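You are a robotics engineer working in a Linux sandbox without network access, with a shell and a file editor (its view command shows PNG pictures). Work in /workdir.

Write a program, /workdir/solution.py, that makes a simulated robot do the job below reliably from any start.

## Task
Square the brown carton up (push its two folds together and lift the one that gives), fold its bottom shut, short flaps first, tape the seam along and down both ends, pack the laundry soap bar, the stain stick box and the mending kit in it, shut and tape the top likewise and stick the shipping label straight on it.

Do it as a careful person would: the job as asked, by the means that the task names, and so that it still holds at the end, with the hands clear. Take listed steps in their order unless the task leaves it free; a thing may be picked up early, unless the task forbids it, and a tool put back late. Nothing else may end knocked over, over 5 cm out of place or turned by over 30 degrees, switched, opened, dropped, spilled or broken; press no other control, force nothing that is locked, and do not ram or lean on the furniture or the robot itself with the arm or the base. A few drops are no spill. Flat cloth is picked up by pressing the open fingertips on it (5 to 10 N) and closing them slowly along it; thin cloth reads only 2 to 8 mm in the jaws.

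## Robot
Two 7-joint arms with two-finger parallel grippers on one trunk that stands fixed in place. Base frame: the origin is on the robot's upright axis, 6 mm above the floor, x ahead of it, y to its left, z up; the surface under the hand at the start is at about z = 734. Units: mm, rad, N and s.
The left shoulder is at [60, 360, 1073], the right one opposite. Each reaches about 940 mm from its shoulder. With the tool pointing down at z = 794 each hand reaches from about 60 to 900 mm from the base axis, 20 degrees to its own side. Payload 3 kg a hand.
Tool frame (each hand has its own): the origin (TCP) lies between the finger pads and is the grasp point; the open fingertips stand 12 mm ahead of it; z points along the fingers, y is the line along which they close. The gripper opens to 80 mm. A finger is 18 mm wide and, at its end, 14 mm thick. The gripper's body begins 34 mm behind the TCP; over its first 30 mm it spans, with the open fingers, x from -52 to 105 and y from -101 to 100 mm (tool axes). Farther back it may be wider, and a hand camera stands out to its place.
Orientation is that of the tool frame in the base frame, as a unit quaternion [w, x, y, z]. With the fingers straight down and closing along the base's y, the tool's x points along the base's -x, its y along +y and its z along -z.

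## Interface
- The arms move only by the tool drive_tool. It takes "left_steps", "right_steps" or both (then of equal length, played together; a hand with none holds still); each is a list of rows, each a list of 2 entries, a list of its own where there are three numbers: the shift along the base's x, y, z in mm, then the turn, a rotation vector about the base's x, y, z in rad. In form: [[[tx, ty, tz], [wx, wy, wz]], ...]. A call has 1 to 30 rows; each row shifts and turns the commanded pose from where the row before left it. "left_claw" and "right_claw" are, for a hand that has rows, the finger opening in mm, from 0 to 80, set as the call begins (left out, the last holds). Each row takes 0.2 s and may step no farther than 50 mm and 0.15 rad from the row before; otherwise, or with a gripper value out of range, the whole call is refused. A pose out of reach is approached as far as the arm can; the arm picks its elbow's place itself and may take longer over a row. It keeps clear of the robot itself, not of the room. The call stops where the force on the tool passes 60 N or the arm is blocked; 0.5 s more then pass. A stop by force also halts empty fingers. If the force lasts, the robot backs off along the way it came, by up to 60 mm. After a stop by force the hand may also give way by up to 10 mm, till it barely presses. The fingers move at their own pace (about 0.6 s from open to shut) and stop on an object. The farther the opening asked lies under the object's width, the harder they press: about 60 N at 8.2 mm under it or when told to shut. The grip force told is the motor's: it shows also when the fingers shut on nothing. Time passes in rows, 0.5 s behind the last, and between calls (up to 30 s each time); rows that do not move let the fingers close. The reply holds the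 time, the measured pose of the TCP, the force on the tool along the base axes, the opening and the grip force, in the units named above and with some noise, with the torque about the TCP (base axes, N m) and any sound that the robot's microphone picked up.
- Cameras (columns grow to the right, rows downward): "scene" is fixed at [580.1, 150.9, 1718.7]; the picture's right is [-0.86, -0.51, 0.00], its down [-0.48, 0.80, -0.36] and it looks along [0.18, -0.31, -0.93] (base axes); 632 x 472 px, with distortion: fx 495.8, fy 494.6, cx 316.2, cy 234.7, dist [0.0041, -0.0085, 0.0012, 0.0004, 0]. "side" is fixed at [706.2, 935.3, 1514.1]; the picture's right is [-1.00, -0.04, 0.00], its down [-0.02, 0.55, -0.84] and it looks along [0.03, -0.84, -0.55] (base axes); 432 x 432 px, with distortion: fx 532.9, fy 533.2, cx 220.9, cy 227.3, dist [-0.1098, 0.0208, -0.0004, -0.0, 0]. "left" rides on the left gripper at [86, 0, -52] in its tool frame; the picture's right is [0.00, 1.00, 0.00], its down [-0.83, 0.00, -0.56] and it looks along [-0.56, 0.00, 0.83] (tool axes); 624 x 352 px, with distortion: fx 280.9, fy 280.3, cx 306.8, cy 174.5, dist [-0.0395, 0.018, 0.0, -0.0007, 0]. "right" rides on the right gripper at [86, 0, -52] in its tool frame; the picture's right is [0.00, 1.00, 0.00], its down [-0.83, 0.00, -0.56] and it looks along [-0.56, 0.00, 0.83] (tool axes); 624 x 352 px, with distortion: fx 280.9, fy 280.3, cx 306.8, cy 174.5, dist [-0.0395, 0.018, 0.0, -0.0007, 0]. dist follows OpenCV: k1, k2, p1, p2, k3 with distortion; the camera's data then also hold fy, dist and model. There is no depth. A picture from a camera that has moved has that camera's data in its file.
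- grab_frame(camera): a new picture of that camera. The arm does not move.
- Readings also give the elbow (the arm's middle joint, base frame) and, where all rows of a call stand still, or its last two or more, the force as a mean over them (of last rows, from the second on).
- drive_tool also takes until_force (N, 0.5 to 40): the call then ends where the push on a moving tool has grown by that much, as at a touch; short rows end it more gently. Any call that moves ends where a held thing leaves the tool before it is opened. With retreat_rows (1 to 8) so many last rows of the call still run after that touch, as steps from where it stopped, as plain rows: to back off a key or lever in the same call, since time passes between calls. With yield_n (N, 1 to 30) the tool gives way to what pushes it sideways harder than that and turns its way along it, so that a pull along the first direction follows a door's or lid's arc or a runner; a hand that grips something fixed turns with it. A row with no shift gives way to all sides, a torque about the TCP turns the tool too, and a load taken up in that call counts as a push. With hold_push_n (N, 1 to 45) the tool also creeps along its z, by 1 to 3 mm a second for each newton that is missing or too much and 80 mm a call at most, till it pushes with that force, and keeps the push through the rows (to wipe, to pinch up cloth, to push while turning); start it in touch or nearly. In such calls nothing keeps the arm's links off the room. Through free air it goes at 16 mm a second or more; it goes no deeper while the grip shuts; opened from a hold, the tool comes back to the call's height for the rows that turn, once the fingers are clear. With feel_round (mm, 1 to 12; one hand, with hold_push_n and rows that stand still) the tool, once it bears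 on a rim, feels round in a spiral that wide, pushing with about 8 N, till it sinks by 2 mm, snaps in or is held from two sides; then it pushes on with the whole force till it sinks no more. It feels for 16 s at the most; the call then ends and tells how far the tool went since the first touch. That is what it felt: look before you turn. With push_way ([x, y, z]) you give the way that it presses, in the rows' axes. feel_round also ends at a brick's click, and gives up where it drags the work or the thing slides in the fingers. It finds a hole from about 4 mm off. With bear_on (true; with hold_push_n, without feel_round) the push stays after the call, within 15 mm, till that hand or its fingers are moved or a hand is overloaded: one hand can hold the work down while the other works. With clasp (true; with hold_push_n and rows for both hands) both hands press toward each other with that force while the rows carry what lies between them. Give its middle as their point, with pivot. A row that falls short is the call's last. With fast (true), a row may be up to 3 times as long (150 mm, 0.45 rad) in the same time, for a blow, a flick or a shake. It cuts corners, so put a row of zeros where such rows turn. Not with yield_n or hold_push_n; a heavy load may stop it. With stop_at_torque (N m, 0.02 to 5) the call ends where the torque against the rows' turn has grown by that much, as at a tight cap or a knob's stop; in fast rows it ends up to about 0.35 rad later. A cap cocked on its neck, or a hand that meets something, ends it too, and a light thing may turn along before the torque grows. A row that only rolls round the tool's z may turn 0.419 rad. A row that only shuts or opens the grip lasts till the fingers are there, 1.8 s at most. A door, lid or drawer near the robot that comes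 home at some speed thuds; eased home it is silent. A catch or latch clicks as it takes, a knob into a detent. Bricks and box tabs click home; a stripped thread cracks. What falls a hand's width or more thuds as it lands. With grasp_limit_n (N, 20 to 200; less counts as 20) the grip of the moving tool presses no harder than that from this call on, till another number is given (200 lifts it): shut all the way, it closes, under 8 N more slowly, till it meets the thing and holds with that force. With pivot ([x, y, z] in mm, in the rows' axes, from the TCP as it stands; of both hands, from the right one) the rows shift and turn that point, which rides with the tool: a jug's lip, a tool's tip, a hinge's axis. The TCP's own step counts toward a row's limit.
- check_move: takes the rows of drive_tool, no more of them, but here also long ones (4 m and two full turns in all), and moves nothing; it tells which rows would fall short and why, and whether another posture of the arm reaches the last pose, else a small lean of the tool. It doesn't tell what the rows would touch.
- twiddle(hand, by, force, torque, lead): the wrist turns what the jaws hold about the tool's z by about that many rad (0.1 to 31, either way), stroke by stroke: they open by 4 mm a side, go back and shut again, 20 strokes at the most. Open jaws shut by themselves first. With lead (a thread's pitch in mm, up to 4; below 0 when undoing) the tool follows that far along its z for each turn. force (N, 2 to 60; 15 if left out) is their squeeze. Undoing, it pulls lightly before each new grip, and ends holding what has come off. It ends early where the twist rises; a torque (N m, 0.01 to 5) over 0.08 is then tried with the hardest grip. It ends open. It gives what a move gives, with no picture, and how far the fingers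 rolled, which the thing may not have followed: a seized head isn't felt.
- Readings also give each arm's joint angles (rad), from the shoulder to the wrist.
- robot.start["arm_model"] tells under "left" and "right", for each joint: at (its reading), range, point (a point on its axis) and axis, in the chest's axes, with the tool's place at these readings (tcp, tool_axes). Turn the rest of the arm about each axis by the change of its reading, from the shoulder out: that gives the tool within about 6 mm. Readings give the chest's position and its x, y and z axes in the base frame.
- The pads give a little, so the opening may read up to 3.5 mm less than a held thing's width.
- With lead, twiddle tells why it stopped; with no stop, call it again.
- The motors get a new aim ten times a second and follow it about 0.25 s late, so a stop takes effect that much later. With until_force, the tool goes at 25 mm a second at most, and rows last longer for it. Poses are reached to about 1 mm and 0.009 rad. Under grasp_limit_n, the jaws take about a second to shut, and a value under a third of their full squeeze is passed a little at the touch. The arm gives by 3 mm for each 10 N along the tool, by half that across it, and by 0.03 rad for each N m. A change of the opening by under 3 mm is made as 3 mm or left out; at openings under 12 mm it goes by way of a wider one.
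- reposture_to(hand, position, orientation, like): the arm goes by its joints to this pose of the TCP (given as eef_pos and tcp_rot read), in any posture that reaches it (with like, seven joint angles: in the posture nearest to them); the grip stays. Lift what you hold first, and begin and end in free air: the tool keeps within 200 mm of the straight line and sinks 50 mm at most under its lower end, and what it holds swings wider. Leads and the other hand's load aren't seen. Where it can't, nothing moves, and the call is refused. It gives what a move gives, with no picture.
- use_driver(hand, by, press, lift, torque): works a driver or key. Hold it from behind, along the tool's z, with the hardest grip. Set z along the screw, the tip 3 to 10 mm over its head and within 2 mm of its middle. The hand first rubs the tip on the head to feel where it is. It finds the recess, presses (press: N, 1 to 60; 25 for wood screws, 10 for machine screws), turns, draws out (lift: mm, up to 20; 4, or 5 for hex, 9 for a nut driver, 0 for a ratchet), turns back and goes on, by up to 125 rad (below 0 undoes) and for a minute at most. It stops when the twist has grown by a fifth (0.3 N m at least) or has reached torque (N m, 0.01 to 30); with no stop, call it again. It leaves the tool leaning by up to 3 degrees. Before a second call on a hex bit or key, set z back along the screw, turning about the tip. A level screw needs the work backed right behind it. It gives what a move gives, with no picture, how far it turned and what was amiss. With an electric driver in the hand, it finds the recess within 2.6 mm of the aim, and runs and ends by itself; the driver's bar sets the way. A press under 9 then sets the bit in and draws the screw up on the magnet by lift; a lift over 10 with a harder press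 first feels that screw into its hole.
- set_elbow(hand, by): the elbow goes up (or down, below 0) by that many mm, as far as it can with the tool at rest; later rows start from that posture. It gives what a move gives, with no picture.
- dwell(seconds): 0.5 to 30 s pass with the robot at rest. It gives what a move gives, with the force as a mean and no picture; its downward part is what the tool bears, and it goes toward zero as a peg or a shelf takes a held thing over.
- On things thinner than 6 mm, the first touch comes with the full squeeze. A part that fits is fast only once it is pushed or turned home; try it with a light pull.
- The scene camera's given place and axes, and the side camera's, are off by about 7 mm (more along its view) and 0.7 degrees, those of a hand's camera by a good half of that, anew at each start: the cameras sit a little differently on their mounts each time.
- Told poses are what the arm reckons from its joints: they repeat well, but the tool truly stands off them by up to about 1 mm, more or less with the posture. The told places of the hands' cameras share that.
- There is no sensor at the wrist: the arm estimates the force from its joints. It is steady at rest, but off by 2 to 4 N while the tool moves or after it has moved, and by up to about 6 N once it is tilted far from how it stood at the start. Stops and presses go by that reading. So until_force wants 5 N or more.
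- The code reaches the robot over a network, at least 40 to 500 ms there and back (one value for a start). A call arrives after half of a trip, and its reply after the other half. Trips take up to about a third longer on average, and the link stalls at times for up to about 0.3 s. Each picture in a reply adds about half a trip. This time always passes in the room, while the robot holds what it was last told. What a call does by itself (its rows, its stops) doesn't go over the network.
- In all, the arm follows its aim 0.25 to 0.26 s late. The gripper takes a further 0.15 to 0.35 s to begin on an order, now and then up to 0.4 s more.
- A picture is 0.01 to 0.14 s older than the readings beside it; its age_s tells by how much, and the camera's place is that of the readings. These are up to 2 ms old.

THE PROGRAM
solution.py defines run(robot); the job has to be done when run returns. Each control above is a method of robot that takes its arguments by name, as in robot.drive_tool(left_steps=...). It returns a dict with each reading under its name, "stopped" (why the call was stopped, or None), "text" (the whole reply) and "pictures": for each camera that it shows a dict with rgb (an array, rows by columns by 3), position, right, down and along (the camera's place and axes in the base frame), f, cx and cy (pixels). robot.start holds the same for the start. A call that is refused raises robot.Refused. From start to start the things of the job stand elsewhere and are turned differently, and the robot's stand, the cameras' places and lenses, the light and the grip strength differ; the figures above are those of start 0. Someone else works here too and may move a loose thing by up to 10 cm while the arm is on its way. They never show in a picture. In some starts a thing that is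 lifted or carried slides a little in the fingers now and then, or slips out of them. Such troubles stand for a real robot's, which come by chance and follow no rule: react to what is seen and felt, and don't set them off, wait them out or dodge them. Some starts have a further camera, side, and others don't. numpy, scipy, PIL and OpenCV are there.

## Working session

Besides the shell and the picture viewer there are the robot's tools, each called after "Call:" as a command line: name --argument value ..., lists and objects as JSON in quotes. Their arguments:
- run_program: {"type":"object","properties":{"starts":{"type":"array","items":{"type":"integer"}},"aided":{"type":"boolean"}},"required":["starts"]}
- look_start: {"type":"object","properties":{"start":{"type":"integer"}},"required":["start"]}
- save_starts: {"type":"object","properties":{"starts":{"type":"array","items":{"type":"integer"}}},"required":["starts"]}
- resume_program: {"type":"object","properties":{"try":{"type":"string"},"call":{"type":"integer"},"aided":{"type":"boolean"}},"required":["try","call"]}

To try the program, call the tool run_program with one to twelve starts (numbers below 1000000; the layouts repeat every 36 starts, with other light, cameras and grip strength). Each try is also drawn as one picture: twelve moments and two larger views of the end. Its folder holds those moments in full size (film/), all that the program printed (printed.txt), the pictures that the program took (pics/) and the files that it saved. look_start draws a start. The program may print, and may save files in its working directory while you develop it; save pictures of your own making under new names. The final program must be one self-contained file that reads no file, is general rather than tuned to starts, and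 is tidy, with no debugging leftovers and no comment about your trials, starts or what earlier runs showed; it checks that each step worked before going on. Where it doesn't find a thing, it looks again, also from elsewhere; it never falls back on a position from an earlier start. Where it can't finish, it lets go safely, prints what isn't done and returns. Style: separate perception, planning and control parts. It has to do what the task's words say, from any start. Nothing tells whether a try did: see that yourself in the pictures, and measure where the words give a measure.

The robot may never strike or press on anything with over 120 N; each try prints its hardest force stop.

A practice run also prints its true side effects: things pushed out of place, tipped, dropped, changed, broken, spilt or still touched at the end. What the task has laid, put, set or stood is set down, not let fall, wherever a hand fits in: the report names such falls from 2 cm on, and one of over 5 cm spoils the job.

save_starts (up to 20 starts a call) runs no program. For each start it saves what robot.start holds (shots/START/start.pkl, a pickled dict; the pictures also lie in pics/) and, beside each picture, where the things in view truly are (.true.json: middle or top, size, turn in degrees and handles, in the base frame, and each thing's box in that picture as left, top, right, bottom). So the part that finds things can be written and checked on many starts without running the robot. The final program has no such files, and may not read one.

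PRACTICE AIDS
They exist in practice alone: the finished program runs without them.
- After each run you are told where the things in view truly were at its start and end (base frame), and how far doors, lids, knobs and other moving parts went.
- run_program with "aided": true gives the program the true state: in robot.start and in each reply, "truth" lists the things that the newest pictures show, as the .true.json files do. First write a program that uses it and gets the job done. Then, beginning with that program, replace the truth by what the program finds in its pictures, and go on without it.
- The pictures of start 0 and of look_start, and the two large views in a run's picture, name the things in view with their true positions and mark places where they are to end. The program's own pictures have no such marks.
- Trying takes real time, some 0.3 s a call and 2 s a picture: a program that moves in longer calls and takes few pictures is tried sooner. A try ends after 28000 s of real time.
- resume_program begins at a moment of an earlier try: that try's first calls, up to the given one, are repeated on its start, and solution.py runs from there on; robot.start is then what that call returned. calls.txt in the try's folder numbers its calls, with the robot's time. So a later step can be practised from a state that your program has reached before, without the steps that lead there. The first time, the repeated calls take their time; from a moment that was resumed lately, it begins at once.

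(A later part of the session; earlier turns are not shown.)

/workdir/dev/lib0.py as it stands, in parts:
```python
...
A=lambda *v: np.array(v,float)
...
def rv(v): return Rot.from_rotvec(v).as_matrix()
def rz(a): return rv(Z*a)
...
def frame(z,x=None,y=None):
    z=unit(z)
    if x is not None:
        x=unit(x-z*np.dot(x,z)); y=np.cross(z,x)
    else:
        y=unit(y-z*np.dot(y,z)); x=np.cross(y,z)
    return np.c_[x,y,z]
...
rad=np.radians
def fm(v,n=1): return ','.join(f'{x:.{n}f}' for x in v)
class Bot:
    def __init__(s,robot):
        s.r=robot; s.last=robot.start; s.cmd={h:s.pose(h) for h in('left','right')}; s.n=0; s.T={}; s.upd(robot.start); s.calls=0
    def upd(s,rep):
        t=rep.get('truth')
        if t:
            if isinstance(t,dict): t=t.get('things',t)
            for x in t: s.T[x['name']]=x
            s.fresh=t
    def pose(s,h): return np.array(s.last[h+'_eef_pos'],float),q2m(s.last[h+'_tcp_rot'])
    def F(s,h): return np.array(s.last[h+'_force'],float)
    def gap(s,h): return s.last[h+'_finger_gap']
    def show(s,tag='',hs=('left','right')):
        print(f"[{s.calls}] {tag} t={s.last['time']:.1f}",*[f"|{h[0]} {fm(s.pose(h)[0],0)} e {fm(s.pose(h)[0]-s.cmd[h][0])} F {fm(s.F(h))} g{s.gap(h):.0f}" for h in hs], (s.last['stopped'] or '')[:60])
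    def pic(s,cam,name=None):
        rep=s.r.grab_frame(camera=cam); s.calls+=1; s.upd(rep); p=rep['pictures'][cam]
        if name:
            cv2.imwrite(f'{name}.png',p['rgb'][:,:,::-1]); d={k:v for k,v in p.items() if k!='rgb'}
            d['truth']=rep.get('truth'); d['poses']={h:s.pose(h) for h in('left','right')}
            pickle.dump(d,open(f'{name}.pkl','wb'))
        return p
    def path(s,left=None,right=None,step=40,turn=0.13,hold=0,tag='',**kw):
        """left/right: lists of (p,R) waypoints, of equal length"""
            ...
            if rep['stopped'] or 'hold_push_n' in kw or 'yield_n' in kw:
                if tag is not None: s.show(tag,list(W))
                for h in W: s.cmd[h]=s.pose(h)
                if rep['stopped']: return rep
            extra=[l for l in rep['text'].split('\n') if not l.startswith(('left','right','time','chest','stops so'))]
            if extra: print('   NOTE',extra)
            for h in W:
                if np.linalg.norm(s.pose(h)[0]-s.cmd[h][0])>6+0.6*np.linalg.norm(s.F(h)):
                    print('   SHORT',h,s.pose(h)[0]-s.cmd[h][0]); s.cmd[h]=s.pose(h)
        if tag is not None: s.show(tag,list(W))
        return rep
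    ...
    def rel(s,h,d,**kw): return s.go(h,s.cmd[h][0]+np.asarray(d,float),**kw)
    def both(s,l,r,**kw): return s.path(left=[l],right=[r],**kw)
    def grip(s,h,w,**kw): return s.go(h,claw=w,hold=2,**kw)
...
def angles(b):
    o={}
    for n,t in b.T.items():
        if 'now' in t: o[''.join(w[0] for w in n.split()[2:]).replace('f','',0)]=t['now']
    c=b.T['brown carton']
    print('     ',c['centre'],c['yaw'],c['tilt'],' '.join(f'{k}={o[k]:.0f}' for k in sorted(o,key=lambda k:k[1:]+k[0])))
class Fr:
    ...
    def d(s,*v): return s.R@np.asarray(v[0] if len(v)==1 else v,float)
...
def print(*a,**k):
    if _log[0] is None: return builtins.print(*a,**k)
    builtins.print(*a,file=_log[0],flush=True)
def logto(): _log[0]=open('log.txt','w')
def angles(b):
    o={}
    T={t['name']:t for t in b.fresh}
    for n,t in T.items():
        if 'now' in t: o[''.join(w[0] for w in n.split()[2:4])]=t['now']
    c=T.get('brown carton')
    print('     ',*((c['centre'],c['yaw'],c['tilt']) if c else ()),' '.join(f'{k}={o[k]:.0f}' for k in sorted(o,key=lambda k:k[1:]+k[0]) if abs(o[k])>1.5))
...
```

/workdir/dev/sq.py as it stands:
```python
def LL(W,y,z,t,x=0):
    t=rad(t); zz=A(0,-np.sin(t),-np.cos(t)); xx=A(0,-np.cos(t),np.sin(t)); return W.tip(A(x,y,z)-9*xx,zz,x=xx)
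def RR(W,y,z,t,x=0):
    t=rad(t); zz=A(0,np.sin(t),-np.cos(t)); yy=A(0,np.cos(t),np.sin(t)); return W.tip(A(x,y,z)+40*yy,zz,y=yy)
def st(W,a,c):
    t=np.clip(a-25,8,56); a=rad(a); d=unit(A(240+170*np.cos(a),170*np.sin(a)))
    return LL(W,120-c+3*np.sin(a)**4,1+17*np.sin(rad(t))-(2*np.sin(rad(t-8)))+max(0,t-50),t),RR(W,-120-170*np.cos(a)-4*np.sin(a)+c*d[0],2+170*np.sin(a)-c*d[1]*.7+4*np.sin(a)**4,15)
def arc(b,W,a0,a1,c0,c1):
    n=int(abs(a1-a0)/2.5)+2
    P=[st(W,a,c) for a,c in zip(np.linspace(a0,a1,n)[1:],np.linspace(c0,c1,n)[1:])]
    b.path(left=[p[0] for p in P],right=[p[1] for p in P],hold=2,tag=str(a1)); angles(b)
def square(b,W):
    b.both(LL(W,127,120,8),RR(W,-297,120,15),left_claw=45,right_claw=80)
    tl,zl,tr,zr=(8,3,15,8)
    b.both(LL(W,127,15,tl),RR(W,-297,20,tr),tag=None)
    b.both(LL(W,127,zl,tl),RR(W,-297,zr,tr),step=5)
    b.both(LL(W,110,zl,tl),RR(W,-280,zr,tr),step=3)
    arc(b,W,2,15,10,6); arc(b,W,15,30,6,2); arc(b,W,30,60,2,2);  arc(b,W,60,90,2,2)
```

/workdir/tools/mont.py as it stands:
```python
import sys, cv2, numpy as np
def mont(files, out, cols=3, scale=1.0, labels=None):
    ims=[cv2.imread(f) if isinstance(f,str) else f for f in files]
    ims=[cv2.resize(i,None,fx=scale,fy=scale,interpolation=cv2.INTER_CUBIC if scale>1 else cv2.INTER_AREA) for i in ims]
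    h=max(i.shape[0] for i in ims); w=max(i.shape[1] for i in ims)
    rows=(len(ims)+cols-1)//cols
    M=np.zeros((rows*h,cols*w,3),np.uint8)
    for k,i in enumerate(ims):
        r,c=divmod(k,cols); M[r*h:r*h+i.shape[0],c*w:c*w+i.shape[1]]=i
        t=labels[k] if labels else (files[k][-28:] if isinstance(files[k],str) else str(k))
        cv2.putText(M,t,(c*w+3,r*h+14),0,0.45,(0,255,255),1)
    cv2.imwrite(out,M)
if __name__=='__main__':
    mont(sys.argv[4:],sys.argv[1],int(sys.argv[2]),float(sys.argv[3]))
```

View /workdir/v/a.png

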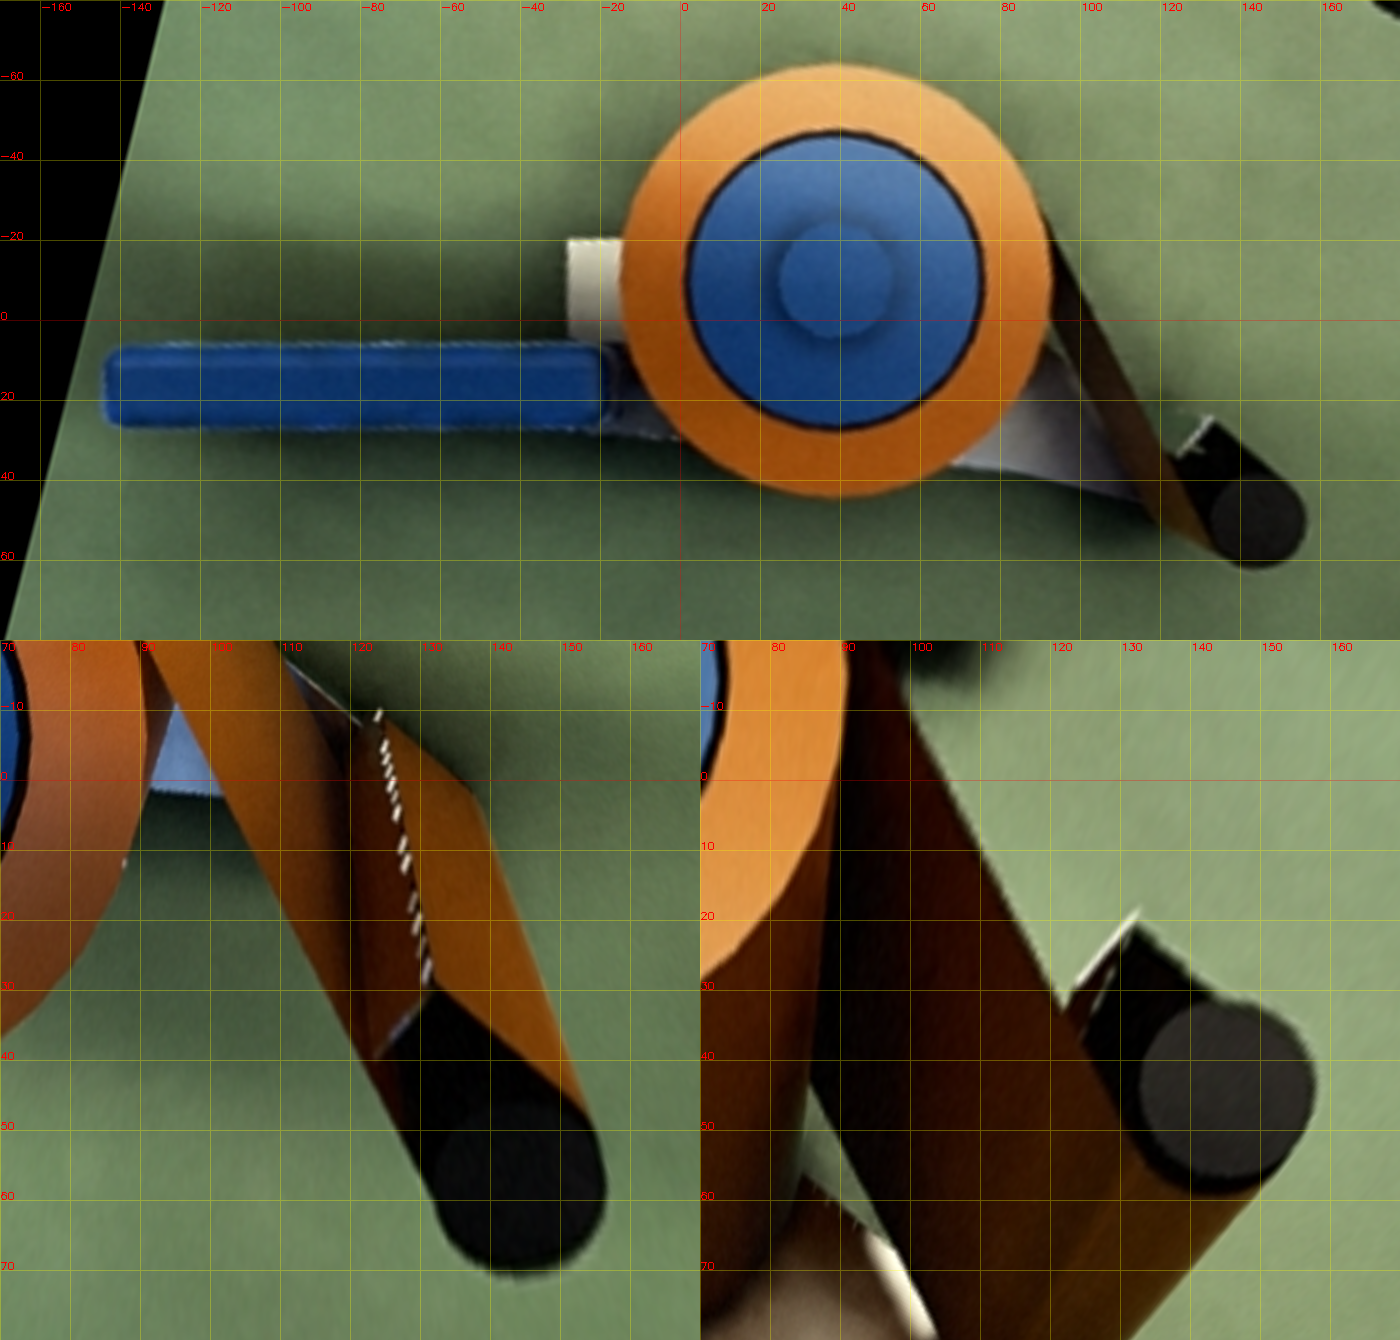

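```bash
cd /workdir
tail -4 runs/011*/calls.txt; cat >> dev/sq.py <<'E'
def look(b,tag=None):
    b.pic('scene',tag and tag+'_sc'); b.pic('side',tag and tag+'_sd'); angles(b)
def clasp_pose(W,s,pt,half,alpha,tilt):
    """s=+1 left. pt=(x,z) contact; alpha: turn about +y; tilt: lean toward camera side"""
    R0=frame(A(0,-s,0),x=Z); Rt=rv(Y*rad(alpha))@R0@rv(Y*rad(-tilt))
    tip=A(pt[0],s*(half+8*abs(np.sin(rad(tilt)))),pt[1])
    return W(tip-12*Rt[:,2]),W.R@Rt
def stand(b,W):
    P=lambda pt,half,a,t: (clasp_pose(W,1,pt,half,a,t),clasp_pose(W,-1,pt,half,a,t))
    def run(L,**kw): b.path(left=[p[0] for p in L],right=[p[1] for p in L],**kw); angles(b)
    run([P((-12,260),170,0,60),P((-12,89),150,0,20)],left_claw=36,right_claw=36)
    run([P((-12,89),130,0,20)]); run([P((-12,89),119,0,20)],step=3,hold=2)
    run([P((-12,200),119,0,0)],step=15)
    run([P((-12,200),119,90,0)])
    run([P((-12,160),119,90,0)]); run([P((-12,147),119,90,0)],step=3,hold=2)
    look(b,'st')
    run([P((-12,147),130,90,0)],step=3); run([P((-12,150),170,90,0),P((-12,340),230,90,0)])
def flap_pose(W,s,y,z,lean=12):
    zz=A(-np.sin(rad(lean)),0,-np.cos(rad(lean)))
    return W.tip((12,s*(y+47),z),zz,x=(-1,0,0))
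E
cat > dev/e3.py <<'E'
def run(robot):
    logto(); b=Bot(robot); W=Fr(A(602,-143,733),rz(rad(6)))
    b.both((W(-100,150,330),None),(W(0,-150,280),None))
    stand(b,W)
    C=Fr(W(-12,0,0),W.R)
    def run(L,**kw): b.path(left=[flap_pose(C,1,*p) for p in L],right=[flap_pose(C,-1,*p) for p in L],**kw); angles(b)
    run([(170,340)],left_claw=80,right_claw=80); look(b,'a'); print(b.fresh)
    def fa(a,r): a=rad(a); return (122-r*np.sin(a)+9*np.cos(a),183+r*np.cos(a)+4*np.sin(a))
    run([(150,250),fa(0,65)])
    run([fa(a,65-a*.2) for a in range(5,46,5)],hold=2)
    run([fa(a,65-a*.2) for a in range(50,86,5)],hold=2); b.pic('left','b_l')
    run([fa(a,65-a*.2) for a in range(80,-1,-10)],hold=2)
    run([fa(a,65-a*.2) for a in range(10,111,10)],hold=2)
    run([fa(a,65-a*.2) for a in range(115,131,5)],hold=2); look(b,'b')
    run([fa(a,65-a*.2) for a in range(120,29,-10)],hold=2); look(b,'c')
E
./mk dev/sq.py dev/e3.py
```

```text
36 141.9 s drive_tool
37 142.7 s drive_tool
38 173.4 s dwell
39 174.2 s drive_tool
```

Call:
resume_program --try "runs/011_start2" --call 37 --aided true

```text
start 2: the program ran to its end; ended at 189 s after 27 calls; force stops 0; side effects: pc kit broken; picture: runs/013_start2/film.png
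truly, at the start (base frame, mm): brown carton middle [602.0, -132.0, 735.0], turned -84.0 degrees; laundry soap bar middle [576.0, 73.0, 750.0], turned 175.0 degrees; brown carton inside top [557.0, -137.0, 821.0], turned -84.0 degrees; stain stick box middle [439.0, 116.0, 751.0], turned -74.0 degrees; mending kit middle [608.0, 188.0, 747.0], turned -167.0 degrees; shipping label middle [728.0, 148.0, 808.0], turned -100.0 degrees; brown carton back wall middle [618.0, -301.0, 744.0], turned to 178.0 degrees (shut 90.0, open 0.0); brown carton back top flap middle [712.0, -292.0, 744.0], turned to 0.0 degrees (shut 90.0, open 0.0); brown carton right wall middle [622.0, -336.0, 738.0], turned to 2.0 degrees (shut 90.0, open 0.0); brown carton back bottom flap middle [525.0, -310.0, 744.0], turned to 0.0 degrees (shut 90.0, open 0.0); brown carton right top flap middle [711.0, -327.0, 738.0], turned to -0.0 degrees (shut 90.0, open 0.0); brown carton right bottom flap middle [532.0, -345.0, 738.0], turned to -0.0 degrees (shut 90.0, open 0.0); brown carton left wall middle [598.0, -97.0, 741.0], turned to 2.0 degrees (shut 90.0, open 0.0); brown carton front top flap middle [695.0, -123.0, 735.0], turned to 0.0 degrees (shut 90.0, open 0.0); brown carton left top flap middle [688.0, -88.0, 741.0], turned to 0.0 degrees (shut 90.0, open 0.0); brown carton front bottom flap middle [508.0, -141.0, 735.0], turned to 0.0 degrees (shut 90.0, open 0.0)
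truly, at the end (base frame, mm): brown carton middle [553.0, -148.0, 869.0], turned -81.0 degrees; laundry soap bar middle [480.0, 331.0, 750.0], turned 180.0 degrees; brown carton inside top [638.0, -135.0, 914.0], turned -81.0 degrees; stain stick box middle [451.0, 420.0, 751.0], turned 0.0 degrees; mending kit middle [621.0, 380.0, 747.0], turned -180.0 degrees; shipping label middle [728.0, 148.0, 808.0], turned -100.0 degrees; brown carton left bottom flap middle [625.0, -56.0, 932.0], turned to 67.9 degrees (shut 90.0, open 0.0); brown carton right bottom flap middle [652.0, -217.0, 931.0], turned to 69.1 degrees (shut 90.0, open 0.0); brown carton left wall middle [620.0, -16.0, 869.0], turned to 88.5 degrees (shut 90.0, open 0.0); brown carton right wall middle [658.0, -257.0, 869.0], turned to 88.5 degrees (shut 90.0, open 0.0); brown carton front bottom flap middle [553.0, -148.0, 963.0], turned to 0.3 degrees (shut 90.0, open 0.0); brown carton back bottom flap middle [725.0, -125.0, 963.0], turned to -1.0 degrees (shut 90.0, open 0.0); brown carton left top flap middle [620.0, -16.0, 779.0], turned to -0.0 degrees (shut 90.0, open 0.0); brown carton right top flap middle [657.0, -257.0, 779.0], turned to 0.0 degrees (shut 90.0, open 0.0); brown carton back wall middle [725.0, -125.0, 869.0], turned to 91.5 degrees (shut 90.0, open 0.0); brown carton front top flap middle [553.0, -148.0, 775.0], turned to 0.4 degrees (shut 90.0, open 0.0)
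truly, parts that move: brown carton back wall turns from 90 (shut) to 0 (open) degrees: 178 at the start, 45 to 178 on the way, 91.5 at the end; brown carton back top flap turns from 90 (shut) to 0 (open) degrees: 0 at the start, 0 to 2.9 on the way, 0.5 at the end; brown carton right wall turns from 90 (shut) to 0 (open) degrees: 2 at the start, 2 to 135 on the way, 88.5 at the end; brown carton back bottom flap turns from 90 (shut) to 0 (open) degrees: 0 at the start, -1 to 1 on the way, -1 at the end; brown carton right top flap turns from 90 (shut) to 0 (open) degrees: -0 at the start, -0 to -0 on the way, 0 at the end; brown carton right bottom flap turns from 90 (shut) to 0 (open) degrees: -0 at the start, -0 to 129 on the way, 69.1 at the end; brown carton left wall turns from 90 (shut) to 0 (open) degrees: 2 at the start, 2 to 135 on the way, 88.5 at the end; brown carton front top flap turns from 90 (shut) to 0 (open) degrees: 0 at the start, 0 to 0.4 on the way, 0.4 at the end
```

```bash
cd /workdir; cd $(./last); grep -v "^\[{" log.txt; python3 ../../tools/mont.py ../../v/a.png 4 .7 *_s?.png
```

```text
[1]  t=144.3 |l 487,-4,1063 e 0.5,-0.0,0.4 F -0.2,-1.0,-2.1 g44 |r 618,-293,1013 e -0.2,-0.6,0.4 F 0.2,-0.8,0.0 g80 
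[2]  t=148.8 |l 573,18,827 e -0.0,-0.5,0.5 F -2.1,-1.1,-0.7 g35 |r 607,-307,826 e -0.3,0.2,0.4 F -2.1,0.8,1.3 g36 
      [602.0, -143.0, 735.0] -84.0 0 bw=91 lw=89 rw=89
[3]  t=149.8 |l 576,-1,827 e 0.5,-0.2,0.5 F -2.2,-0.3,-2.0 g35 |r 605,-288,827 e -0.5,-0.2,0.6 F -0.7,0.3,2.5 g36 
      [602.0, -143.0, 735.0] -84.0 0 bw=91 lw=89 rw=89
[4]  t=151.5 |l 577,-8,826 e 0.9,4.3,-0.0 F -1.2,9.3,-1.6 g35 |r 604,-283,827 e 0.3,-6.2,0.6 F 1.6,-10.6,1.0 g36 
      [601.0, -141.0, 735.0] -84.0 0 bw=92 lw=88 rw=88
[5]  t=153.7 |l 578,-9,932 e 1.6,4.7,-0.7 F -1.3,10.5,-2.6 g35 |r 604,-280,933 e 0.5,-5.4,0.4 F 0.4,-10.2,1.8 g36 
      [602.0, -143.0, 830.0] -84.0 0 bw=90 lw=90 rw=90
[6]  t=157.7 |l 578,-10,932 e 1.4,4.2,-0.8 F -2.0,10.3,-3.1 g36 |r 602,-280,934 e -1.5,-5.9,0.7 F 1.8,-9.2,1.2 g36 
      [488.0, -155.0, 922.0] -86.0 90 bw=88 lw=92 rw=92
   SHORT left [ 1.3  5.1 20.2]
   SHORT right [-2.  -6.4 39.5]
[7]  t=158.5 |l 578,-9,913 e 0.0,0.0,0.0 F -1.6,12.0,0.9 g36 |r 602,-281,932 e 0.0,0.0,0.0 F 1.1,-9.9,-1.3 g36 
      [487.0, -156.0, 911.0] -86.0 90 bw=88 lw=92 rw=92
[8]  t=163.0 |l 577,-9,880 e 0.2,4.9,-0.5 F -3.6,23.0,-0.8 g35 |r 605,-279,882 e 0.8,-4.7,2.4 F 3.3,-21.6,7.9 g36 
      [488.0, -155.0, 870.0] -85.0 90 bw=89 lw=91 rw=91
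      [488.0, -155.0, 870.0] -85.0 90 bw=89 lw=91 rw=91
[11]  t=164.6 |l 573,-8,881 e -1.9,-5.5,0.7 F -1.1,3.7,-2.1 g35 |r 605,-279,882 e -0.3,6.7,1.9 F 2.3,-1.4,6.1 g36 
      [486.0, -154.0, 870.0] -84.0 90 bw=90 lw=90 rw=90
   SHORT left [   1.7  -42.  -113.3]
   SHORT right [  -5.3   55.3 -147. ]
[12]  t=166.0 |l 566,54,960 e 0.0,0.0,0.0 F -1.7,0.5,-2.3 g35 |r 610,-330,926 e 0.0,0.0,0.0 F 0.3,2.4,1.5 g36 
      [486.0, -154.0, 869.0] -84.0 90 bw=90 lw=90 rw=90
[13]  t=171.3 |l 582,74,1084 e -0.1,1.3,-0.4 F -0.5,-0.2,-3.1 g80 |r 626,-358,1084 e -0.9,0.8,-0.8 F -2.2,-0.5,2.1 g80 
      [486.0, -154.0, 869.0] -84.0 90 bw=90 lw=90 rw=90
      [486.0, -154.0, 869.0] -84.0 90 bw=90 lw=90 rw=90
[16]  t=172.8 |l 586,35,992 e -0.3,1.0,-0.2 F 0.8,1.3,-1.6 g80 |r 622,-320,993 e -0.9,0.3,0.1 F -2.5,-2.8,2.3 g80 
      [486.0, -154.0, 869.0] -84.0 90 lb=3 rb=3 bw=90 lw=90 rw=90
[17]  t=175.6 |l 590,-8,974 e -0.5,0.1,3.7 F -0.4,-0.7,3.4 g80 |r 619,-277,972 e 0.0,1.0,2.1 F -0.2,-0.3,8.7 g80 
      [486.0, -154.0, 869.0] -84.0 90 lb=44 rb=45 bw=90 lw=90 rw=90
[18]  t=178.2 |l 595,-15,944 e 3.5,6.2,8.6 F -2.7,18.6,15.7 g80 |r 619,-271,943 e 2.1,-7.0,7.3 F 0.7,-16.7,18.2 g80 
      [490.0, -154.0, 869.0] -84.0 90 lb=72 rb=73 bt=3 bw=90 lw=90 rw=90
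[20]  t=181.0 |l 585,35,993 e -0.8,0.7,-0.1 F 0.3,-1.1,-0.3 g80 |r 622,-319,992 e -0.7,0.5,-0.3 F -1.3,0.7,2.0 g80 
      [487.0, -154.0, 869.0] -83.0 90 lb=36 rb=36 bw=91 lw=89 rw=89
[21]  t=184.2 |l 594,-13,922 e 2.9,4.5,5.5 F -0.8,10.7,13.1 g80 |r 619,-273,923 e 1.3,-5.1,6.0 F 0.2,-9.6,16.6 g80 
      [491.0, -154.0, 869.0] -84.0 90 lb=104 rb=104 bt=3 bw=91 lw=89 rw=89
[22]  t=185.9 |l 590,-10,909 e -0.3,-0.3,3.0 F -0.5,-1.5,5.0 g80 |r 619,-274,908 e 0.3,0.8,2.4 F -0.6,0.9,10.8 g80 
      [487.0, -153.0, 869.0] -83.0 90 lb=127 rb=129 bw=91 lw=89 rw=89
      [487.0, -153.0, 869.0] -83.0 90 lb=127 rb=129 bw=91 lw=89 rw=89
[25]  t=189.1 |l 589,4,981 e -0.3,0.8,0.2 F -0.4,-2.3,-3.2 g80 |r 619,-289,980 e -1.1,0.1,-0.4 F -1.8,-0.6,0.6 g80 
      [553.0, -148.0, 869.0] -81.0 90 lb=68 rb=69 bw=92 lw=88 rw=88
      [553.0, -148.0, 869.0] -81.0 90 lb=68 rb=69 bw=92 lw=88 rw=88
```

View /workdir/v/a.png

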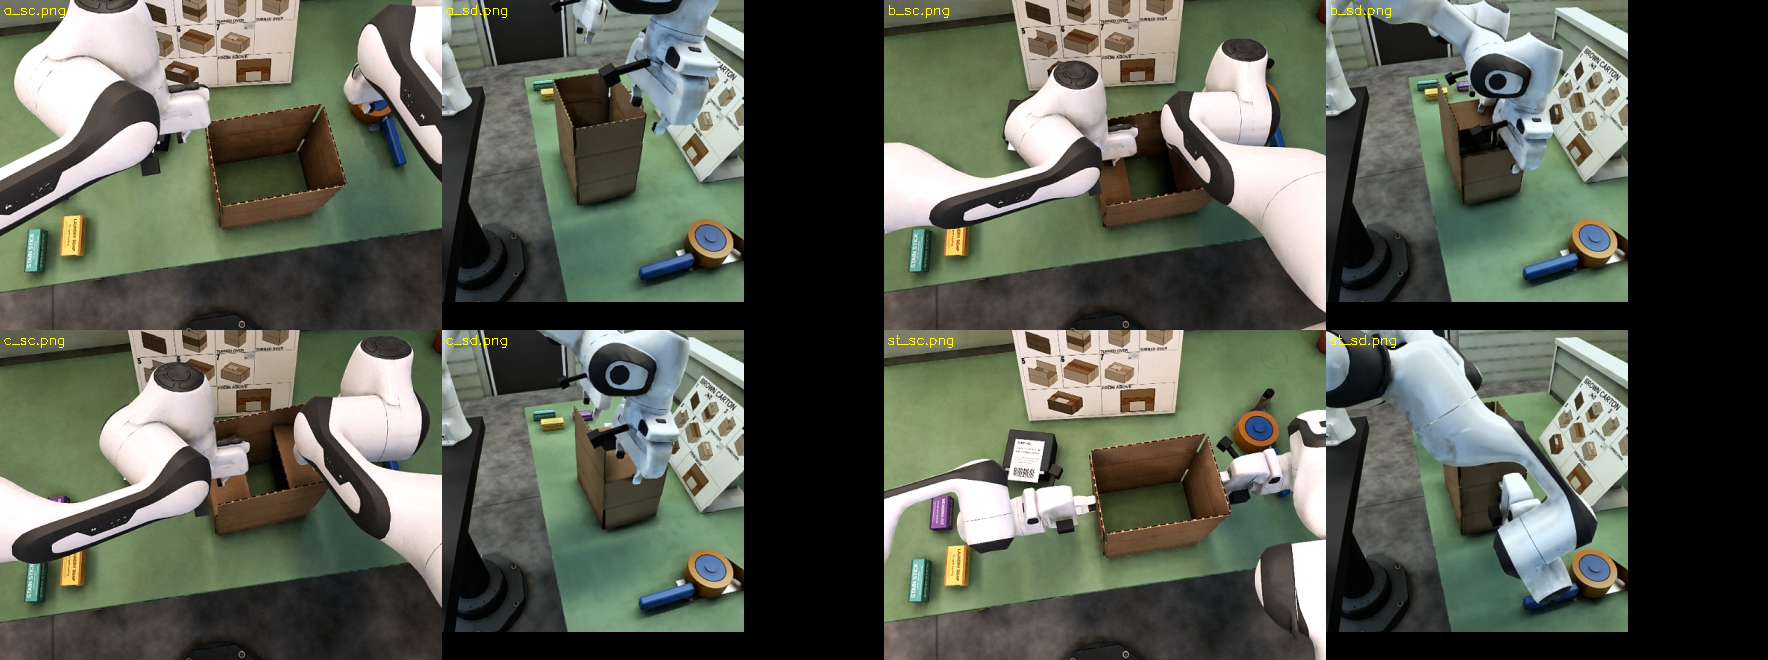

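```bash
cd /workdir; python3 - <<'E'
s=open('dev/lib0.py').read()
s=s.replace("""print('   SHORT',h,s.pose(h)[0]-s.cmd[h][0]); s.cmd""","""print('   SHORT',h,s.pose(h)[0]-s.cmd[h][0],fm(s.last[h+'_joint angles'],2),s.r.check_move(**{h+'_steps':[[(s.cmd[h][0]-s.pose(h)[0]).tolist(),[0,0,0]]]})['text'][:400]); s.calls+=1; s.cmd""")
s=s.replace("""F {fm(s.F(h))} g{s.gap(h):.0f}" for""","""F {fm(s.F(h))} g{s.gap(h):.0f}"+(' q '+fm(s.last[h+'_joint angles']) if s.q else '') for""").replace("class Bot:\n","class Bot:\n    q=False\n")
open('dev/lib0.py','w').write(s)
E
cat >> dev/sq.py <<'E'
def stand_frame(b,table,turn=0):
    """x across (front->back), y along seam to the left wall, then turned"""
    T={t['name']:t for t in b.fresh}; g=lambda n:A(*T['brown carton'+n]['centre'])
    l,r=g(' left wall'),g(' right wall'); o=(l+r)/2; o[2]=table; d=l-r
    return Fr(o,rz(np.arctan2(d[1],d[0])-np.pi/2+turn))
def seam_frame(b,table):
    C=stand_frame(b,table,np.pi/2)
    if C.R[0,0]<0: C.R=rz(np.pi)@C.R
    return C
def fa(a,r): a=rad(a); return (122-r*np.sin(a)+9*np.cos(a),183+r*np.cos(a)+4*np.sin(a))
def long_pose(C,s,a,r,H,x=0,press=0):
    a=rad(a); t=rad(25); zz=A(0,-s*np.sin(t),-np.cos(t)); xx=A(0,s*np.cos(t),-np.sin(t))
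    n=A(0,s*np.cos(a),np.sin(a)); d=A(0,-s*np.sin(a),np.cos(a))
    return C.tip(A(x,s*85,H)+r*d+n*(4+8*abs(n@xx)-press),zz,x=xx)
E
cat > dev/e3.py <<'E'
def run(robot):
    logto(); b=Bot(robot); look(b); C=stand_frame(b,733)
    def run(L,**kw): b.path(left=[flap_pose(C,1,*p) for p in L],right=[flap_pose(C,-1,*p) for p in L],**kw); angles(b)
    run([fa(a,45) for a in range(50,111,10)],hold=2)
    for a in (125,135,145,155):
        run([fa(a,42)],step=2,hold=2)
        if b.F('left')[2]>8: break
    run([fa(a,42) for a in range(a,59,-10)],hold=2)
    run([fa(a,42) for a in range(60,a+1,5)],hold=2)
    b.r.dwell(seconds=30); b.calls+=1
    run([fa(a,42) for a in range(a,59,-10)],hold=2)
    run([(90,300),(200,340)]); look(b,'a'); C=stand_frame(b,733)
    P=lambda C,z: C.tip((-87,0,z),(0,0,-1),x=(0,-1,0))
    b.path(left=[P(C,320),P(C,245)],left_claw=60); b.grip('left',0,grasp_limit_n=25)
    def out(a): return (C(A(-87,0,186)+rv(-Y*rad(a))@A(0,0,71)),C.R@rv(-Y*rad(a))@C.R.T@P(C,0)[1])
    b.path(left=[out(a) for a in range(0,41,5)]); angles(b)
    b.path(left=[out(a) for a in range(40,-1,-5)]); angles(b)
    a0=np.arctan2(C.R[1,0],C.R[0,0]); o1=A(570,-150,733)
    b.path(left=[P(Fr(C.o+(o1-C.o)*t,rz(a0+(-np.pi/2-a0)*t)),246) for t in np.linspace(0,1,25)]); angles(b)
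    b.grip('left',40); b.rel('left',Z*70); look(b,'b'); C=seam_frame(b,733)
    def run(L,**kw): b.path(left=[long_pose(C,1,*p) for p in L],right=[long_pose(C,-1,*p) for p in L],**kw); angles(b)
    run([(-25,150,186)],left_claw=60,right_claw=60); run([(-15,65,186),(0,60,186)])
    for a in (10,20,30,50,70,85,90):
        run([(a,55,186)],step=3,hold=2)
        if np.linalg.norm(b.F('left'))>20: break
    look(b,'c')
    run([(a,55,186) for a in range(a,19,-10)]); look(b,'d')
E
./mk dev/sq.py dev/e3.py
```

```text
(no output)
```

Call:
resume_program --try "runs/013_start2" --call 64 --aided true

```text
start 2: the program ran to its end; ended at 287 s after 37 calls; force stops 0; side effects: pc kit broken; picture: runs/014_start2/film.png
truly, at the start (base frame, mm): brown carton middle [602.0, -132.0, 735.0], turned -84.0 degrees; laundry soap bar middle [576.0, 73.0, 750.0], turned 175.0 degrees; brown carton inside top [557.0, -137.0, 821.0], turned -84.0 degrees; stain stick box middle [439.0, 116.0, 751.0], turned -74.0 degrees; mending kit middle [608.0, 188.0, 747.0], turned -167.0 degrees; shipping label middle [728.0, 148.0, 808.0], turned -100.0 degrees; brown carton back wall middle [618.0, -301.0, 744.0], turned to 178.0 degrees (shut 90.0, open 0.0); brown carton back top flap middle [712.0, -292.0, 744.0], turned to 0.0 degrees (shut 90.0, open 0.0); brown carton right wall middle [622.0, -336.0, 738.0], turned to 2.0 degrees (shut 90.0, open 0.0); brown carton back bottom flap middle [525.0, -310.0, 744.0], turned to 0.0 degrees (shut 90.0, open 0.0); brown carton right top flap middle [711.0, -327.0, 738.0], turned to -0.0 degrees (shut 90.0, open 0.0); brown carton right bottom flap middle [532.0, -345.0, 738.0], turned to -0.0 degrees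 (shut 90.0, open 0.0); brown carton left wall middle [598.0, -97.0, 741.0], turned to 2.0 degrees (shut 90.0, open 0.0); brown carton front top flap middle [695.0, -123.0, 735.0], turned to 0.0 degrees (shut 90.0, open 0.0); brown carton left top flap middle [688.0, -88.0, 741.0], turned to 0.0 degrees (shut 90.0, open 0.0); brown carton front bottom flap middle [508.0, -141.0, 735.0], turned to 0.0 degrees (shut 90.0, open 0.0)
truly, at the end (base frame, mm): brown carton middle [572.0, -61.0, 869.0], turned -180.0 degrees; laundry soap bar middle [480.0, 331.0, 750.0], turned 180.0 degrees; brown carton inside top [573.0, -147.0, 914.0], turned -180.0 degrees; stain stick box middle [451.0, 420.0, 751.0], turned 0.0 degrees; mending kit middle [621.0, 380.0, 747.0], turned -180.0 degrees; shipping label middle [728.0, 148.0, 808.0], turned -100.0 degrees; brown carton front bottom flap middle [573.0, -91.0, 951.0], turned to 44.0 degrees (shut 90.0, open 0.0); brown carton back bottom flap middle [567.0, -204.0, 951.0], turned to 44.3 degrees (shut 90.0, open 0.0); brown carton back wall middle [567.0, -234.0, 869.0], turned to 92.2 degrees (shut 90.0, open 0.0); brown carton left bottom flap middle [649.0, -146.0, 912.0], turned to 95.3 degrees (shut 90.0, open 0.0); brown carton right bottom flap middle [491.0, -149.0, 913.0], turned to 93.7 degrees (shut 90.0, open 0.0); brown carton left wall middle [692.0, -147.0, 869.0], turned to 87.8 degrees (shut 90.0, open 0.0); brown carton right wall middle [448.0, -148.0, 869.0], turned to 87.8 degrees (shut 90.0, open 0.0); brown carton back top flap middle [567.0, -234.0, 775.0], turned to 0.4 degrees (shut 90.0, open 0.0); brown carton front top flap middle [572.0, -61.0, 775.0], turned to 0.5 degrees (shut 90.0, open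 0.0); brown carton left top flap middle [692.0, -147.0, 779.0], turned to -0.0 degrees (shut 90.0, open 0.0)
truly, parts that move: brown carton back wall turns from 90 (shut) to 0 (open) degrees: 178 at the start, 88.3 to 178 on the way, 92.2 at the end; brown carton back top flap turns from 90 (shut) to 0 (open) degrees: 0 at the start, 0 to 2.9 on the way, 0.4 at the end; brown carton right wall turns from 90 (shut) to 0 (open) degrees: 2 at the start, 2 to 91.7 on the way, 87.8 at the end; brown carton back bottom flap turns from 90 (shut) to 0 (open) degrees: 0 at the start, -1 to 84.8 on the way, 44.3 at the end; brown carton right top flap turns from 90 (shut) to 0 (open) degrees: -0 at the start, -0 to -0 on the way, 0 at the end; brown carton right bottom flap turns from 90 (shut) to 0 (open) degrees: -0 at the start, -0 to 153.4 on the way, 93.7 at the end; brown carton left wall turns from 90 (shut) to 0 (open) degrees: 2 at the start, 2 to 91.7 on the way, 87.8 at the end; brown carton front top flap turns from 90 (shut) to 0 (open) degrees: 0 at the start, 0 to 0.6 on the way, 0.5 at the end
```

```bash
cd /workdir; cd $(./last); grep -v "^\[{" log.txt; python3 ../../tools/mont.py ../../v/a.png 4 .7 *_s?.png
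```

```text
      [553.0, -148.0, 869.0] -81.0 90 lb=68 rb=69 bw=92 lw=88 rw=88
[3]  t=192.0 |l 634,-12,918 e -0.4,-0.2,1.8 F -0.3,0.1,2.1 g80 |r 673,-256,917 e 0.4,0.2,0.9 F -1.0,-0.6,6.0 g80 
      [552.0, -148.0, 869.0] -81.0 90 lb=109 rb=110 bw=92 lw=88 rw=88
[4]  t=194.2 |l 632,-8,909 e -1.2,-1.7,1.7 F 0.3,-3.2,1.1 g80 |r 674,-260,909 e 0.4,2.1,1.7 F -1.9,2.5,4.6 g80 
      [552.0, -147.0, 869.0] -81.0 90 lb=124 rb=123 bw=92 lw=88 rw=88
[5]  t=195.9 |l 632,-4,903 e -0.9,-1.1,2.2 F -0.5,-3.1,2.3 g80 |r 674,-265,902 e 0.2,0.9,1.3 F -1.3,2.3,5.0 g80 
      [552.0, -147.0, 869.0] -81.0 90 lb=134 rb=133 bw=92 lw=88 rw=88
[6]  t=197.7 |l 631,0,898 e -0.8,-1.3,2.2 F 0.0,-3.5,2.8 g80 |r 675,-269,897 e 0.5,1.0,1.6 F -2.7,2.4,7.0 g80 
      [552.0, -147.0, 869.0] -81.0 90 lb=144 rb=143 bw=92 lw=88 rw=88
[7]  t=199.4 |l 630,6,894 e -0.6,-1.4,2.1 F -0.5,-4.4,2.7 g80 |r 676,-274,893 e 0.5,1.1,1.4 F -1.4,2.5,5.8 g80 
      [552.0, -147.0, 869.0] -81.0 90 lb=154 rb=152 bw=92 lw=88 rw=88
[8]  t=202.4 |l 632,-1,950 e -0.4,0.4,0.7 F 0.5,-0.9,-1.2 g80 |r 675,-268,949 e 0.4,-1.0,0.3 F -1.8,0.3,0.7 g80 
      [551.0, -146.0, 869.0] -81.0 90 lb=87 rb=86 bw=92 lw=88 rw=88
[9]  t=207.4 |l 630,6,892 e -0.5,-0.6,1.1 F -0.3,-3.8,1.2 g80 |r 676,-275,893 e 0.8,0.6,1.5 F -3.5,3.8,5.1 g80 
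      [551.0, -147.0, 869.0] -81.0 90 lb=156 rb=153 bw=93 lw=87 rw=87
[11]  t=240.9 |l 632,-0,949 e -0.4,0.6,0.1 F -0.3,-1.0,-1.1 g80 |r 675,-268,949 e 0.9,-0.9,0.1 F -2.5,-1.5,-0.1 g80 
      [551.0, -145.0, 869.0] -82.0 90 lb=97 rb=97 bw=92 lw=88 rw=88
[12]  t=242.8 |l 614,111,1085 e -0.4,0.9,0.3 F 0.4,-1.6,-1.0 g80 |r 692,-378,1085 e -0.1,-0.3,0.2 F -1.7,-1.2,1.9 g80 
      [551.0, -145.0, 869.0] -82.0 90 lb=97 rb=97 bw=92 lw=88 rw=88
      [551.0, -145.0, 869.0] -82.0 90 lb=97 rb=97 bw=92 lw=88 rw=88
[15]  t=247.1 |l 550,-149,991 e -0.6,-0.2,0.9 F 0.4,-0.1,-1.5 g59 
[16]  t=251.5 |l 550,-148,990 e -0.5,0.6,0.1 F -0.8,-0.9,-2.0 g3 
[17]  t=254.0 |l 505,-155,974 e -0.3,0.3,0.8 F 0.2,0.4,-0.8 g3 
      [578.0, -142.0, 878.0] -82.0 55 fb=-4 lb=96 rb=96 bw=92 lw=88 rw=88
[18]  t=256.3 |l 550,-149,991 e -0.6,-0.3,1.0 F -0.9,-0.8,-0.1 g3 
      [550.0, -146.0, 869.0] -82.0 90 lb=96 rb=96 bw=92 lw=88 rw=88
[19]  t=261.9 |l 570,-63,991 e 0.5,0.1,0.1 F -1.3,-0.8,-1.0 g3 
      [573.0, -63.0, 869.0] -180.0 90 lb=95 rb=94 bw=92 lw=88 rw=88
[20]  t=263.6 |l 570,-63,991 e 0.5,0.0,0.1 F -1.7,-0.6,-1.0 g40 
[21]  t=264.6 |l 570,-62,1062 e -0.4,0.5,1.1 F -0.7,-0.4,-1.9 g40 
      [573.0, -63.0, 869.0] -180.0 90 lb=95 rb=94 bw=92 lw=88 rw=88
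[24]  t=268.1 |l 570,16,1062 e 0.3,0.8,1.2 F -0.9,-1.1,-1.2 g60 |r 571,-313,1061 e 0.1,0.5,0.5 F -1.6,0.0,2.4 g60 
      [573.0, -63.0, 869.0] -180.0 90 lb=95 rb=94 bw=92 lw=88 rw=88
[25]  t=269.5 |l 571,-48,990 e 0.7,0.3,0.6 F 0.2,0.6,-0.8 g60 |r 570,-251,990 e -0.4,0.2,0.6 F -1.1,-2.2,0.7 g60 
      [573.0, -62.0, 869.0] -180.0 90 lb=95 rb=94 bw=92 lw=88 rw=88
[26]  t=271.2 |l 571,-57,988 e 0.5,2.0,1.8 F -1.5,3.6,-0.4 g60 |r 571,-242,987 e -0.1,-1.6,1.4 F -0.1,-4.9,2.9 g60 
      [573.0, -62.0, 869.0] -180.0 90 bb=8 fb=9 lb=95 rb=94 bw=92 lw=88 rw=88
[27]  t=273.0 |l 571,-66,987 e 1.1,3.6,1.8 F -0.9,6.5,0.6 g60 |r 571,-233,987 e -0.2,-2.9,1.9 F -1.3,-8.1,3.2 g60 
      [573.0, -62.0, 869.0] -180.0 90 bb=17 fb=17 lb=95 rb=94 bw=92 lw=88 rw=88
[28]  t=274.8 |l 571,-76,984 e 1.1,3.3,2.1 F -1.7,6.1,2.4 g60 |r 571,-222,983 e 0.0,-2.8,1.5 F -1.1,-8.7,4.1 g60 
      [573.0, -62.0, 869.0] -180.0 90 bb=27 fb=28 lb=95 rb=94 bw=92 lw=88 rw=88
[29]  t=277.3 |l 572,-95,971 e 1.3,2.9,1.4 F -1.3,5.8,1.1 g60 |r 571,-204,971 e 0.2,-2.5,1.0 F -1.5,-6.5,2.9 g60 
      [574.0, -61.0, 869.0] -180.0 90 bb=47 fb=48 lb=95 rb=94 bw=92 lw=88 rw=88
[30]  t=280.8 |l 571,-107,956 e 0.9,2.9,3.1 F -1.0,7.2,4.1 g60 |r 571,-192,955 e 0.4,-2.0,2.2 F -1.4,-7.6,6.8 g60 
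      [573.0, -61.0, 869.0] -180.0 90 bb=65 fb=66 lb=95 rb=94 bw=92 lw=88 rw=88
[31]  t=283.3 |l 571,-111,946 e 0.8,2.5,4.3 F 0.4,4.9,5.3 g60 |r 572,-188,945 e 0.9,-2.2,3.4 F 0.3,-6.7,8.1 g60 
      [574.0, -61.0, 869.0] -180.0 90 bb=80 fb=79 lb=95 rb=94 bw=92 lw=88 rw=88
[32]  t=284.6 |l 571,-112,941 e 1.0,2.2,3.5 F -1.4,4.3,5.9 g60 |r 571,-186,941 e 0.6,-1.1,3.5 F -1.1,-4.3,9.4 g60 
      [574.0, -61.0, 869.0] -180.0 90 bb=85 fb=84 lb=95 rb=94 bw=92 lw=88 rw=88
      [574.0, -61.0, 869.0] -180.0 90 bb=85 fb=84 lb=95 rb=94 bw=92 lw=88 rw=88
[35]  t=287.0 |l 570,-69,985 e -0.2,0.5,0.5 F -0.5,-1.4,-1.7 g60 |r 571,-230,986 e -0.2,-0.4,0.7 F 0.0,3.0,-0.1 g60 
      [572.0, -61.0, 869.0] -180.0 90 bb=44 fb=44 lb=95 rb=94 bw=92 lw=88 rw=88
      [572.0, -61.0, 869.0] -180.0 90 bb=44 fb=44 lb=95 rb=94 bw=92 lw=88 rw=88
```

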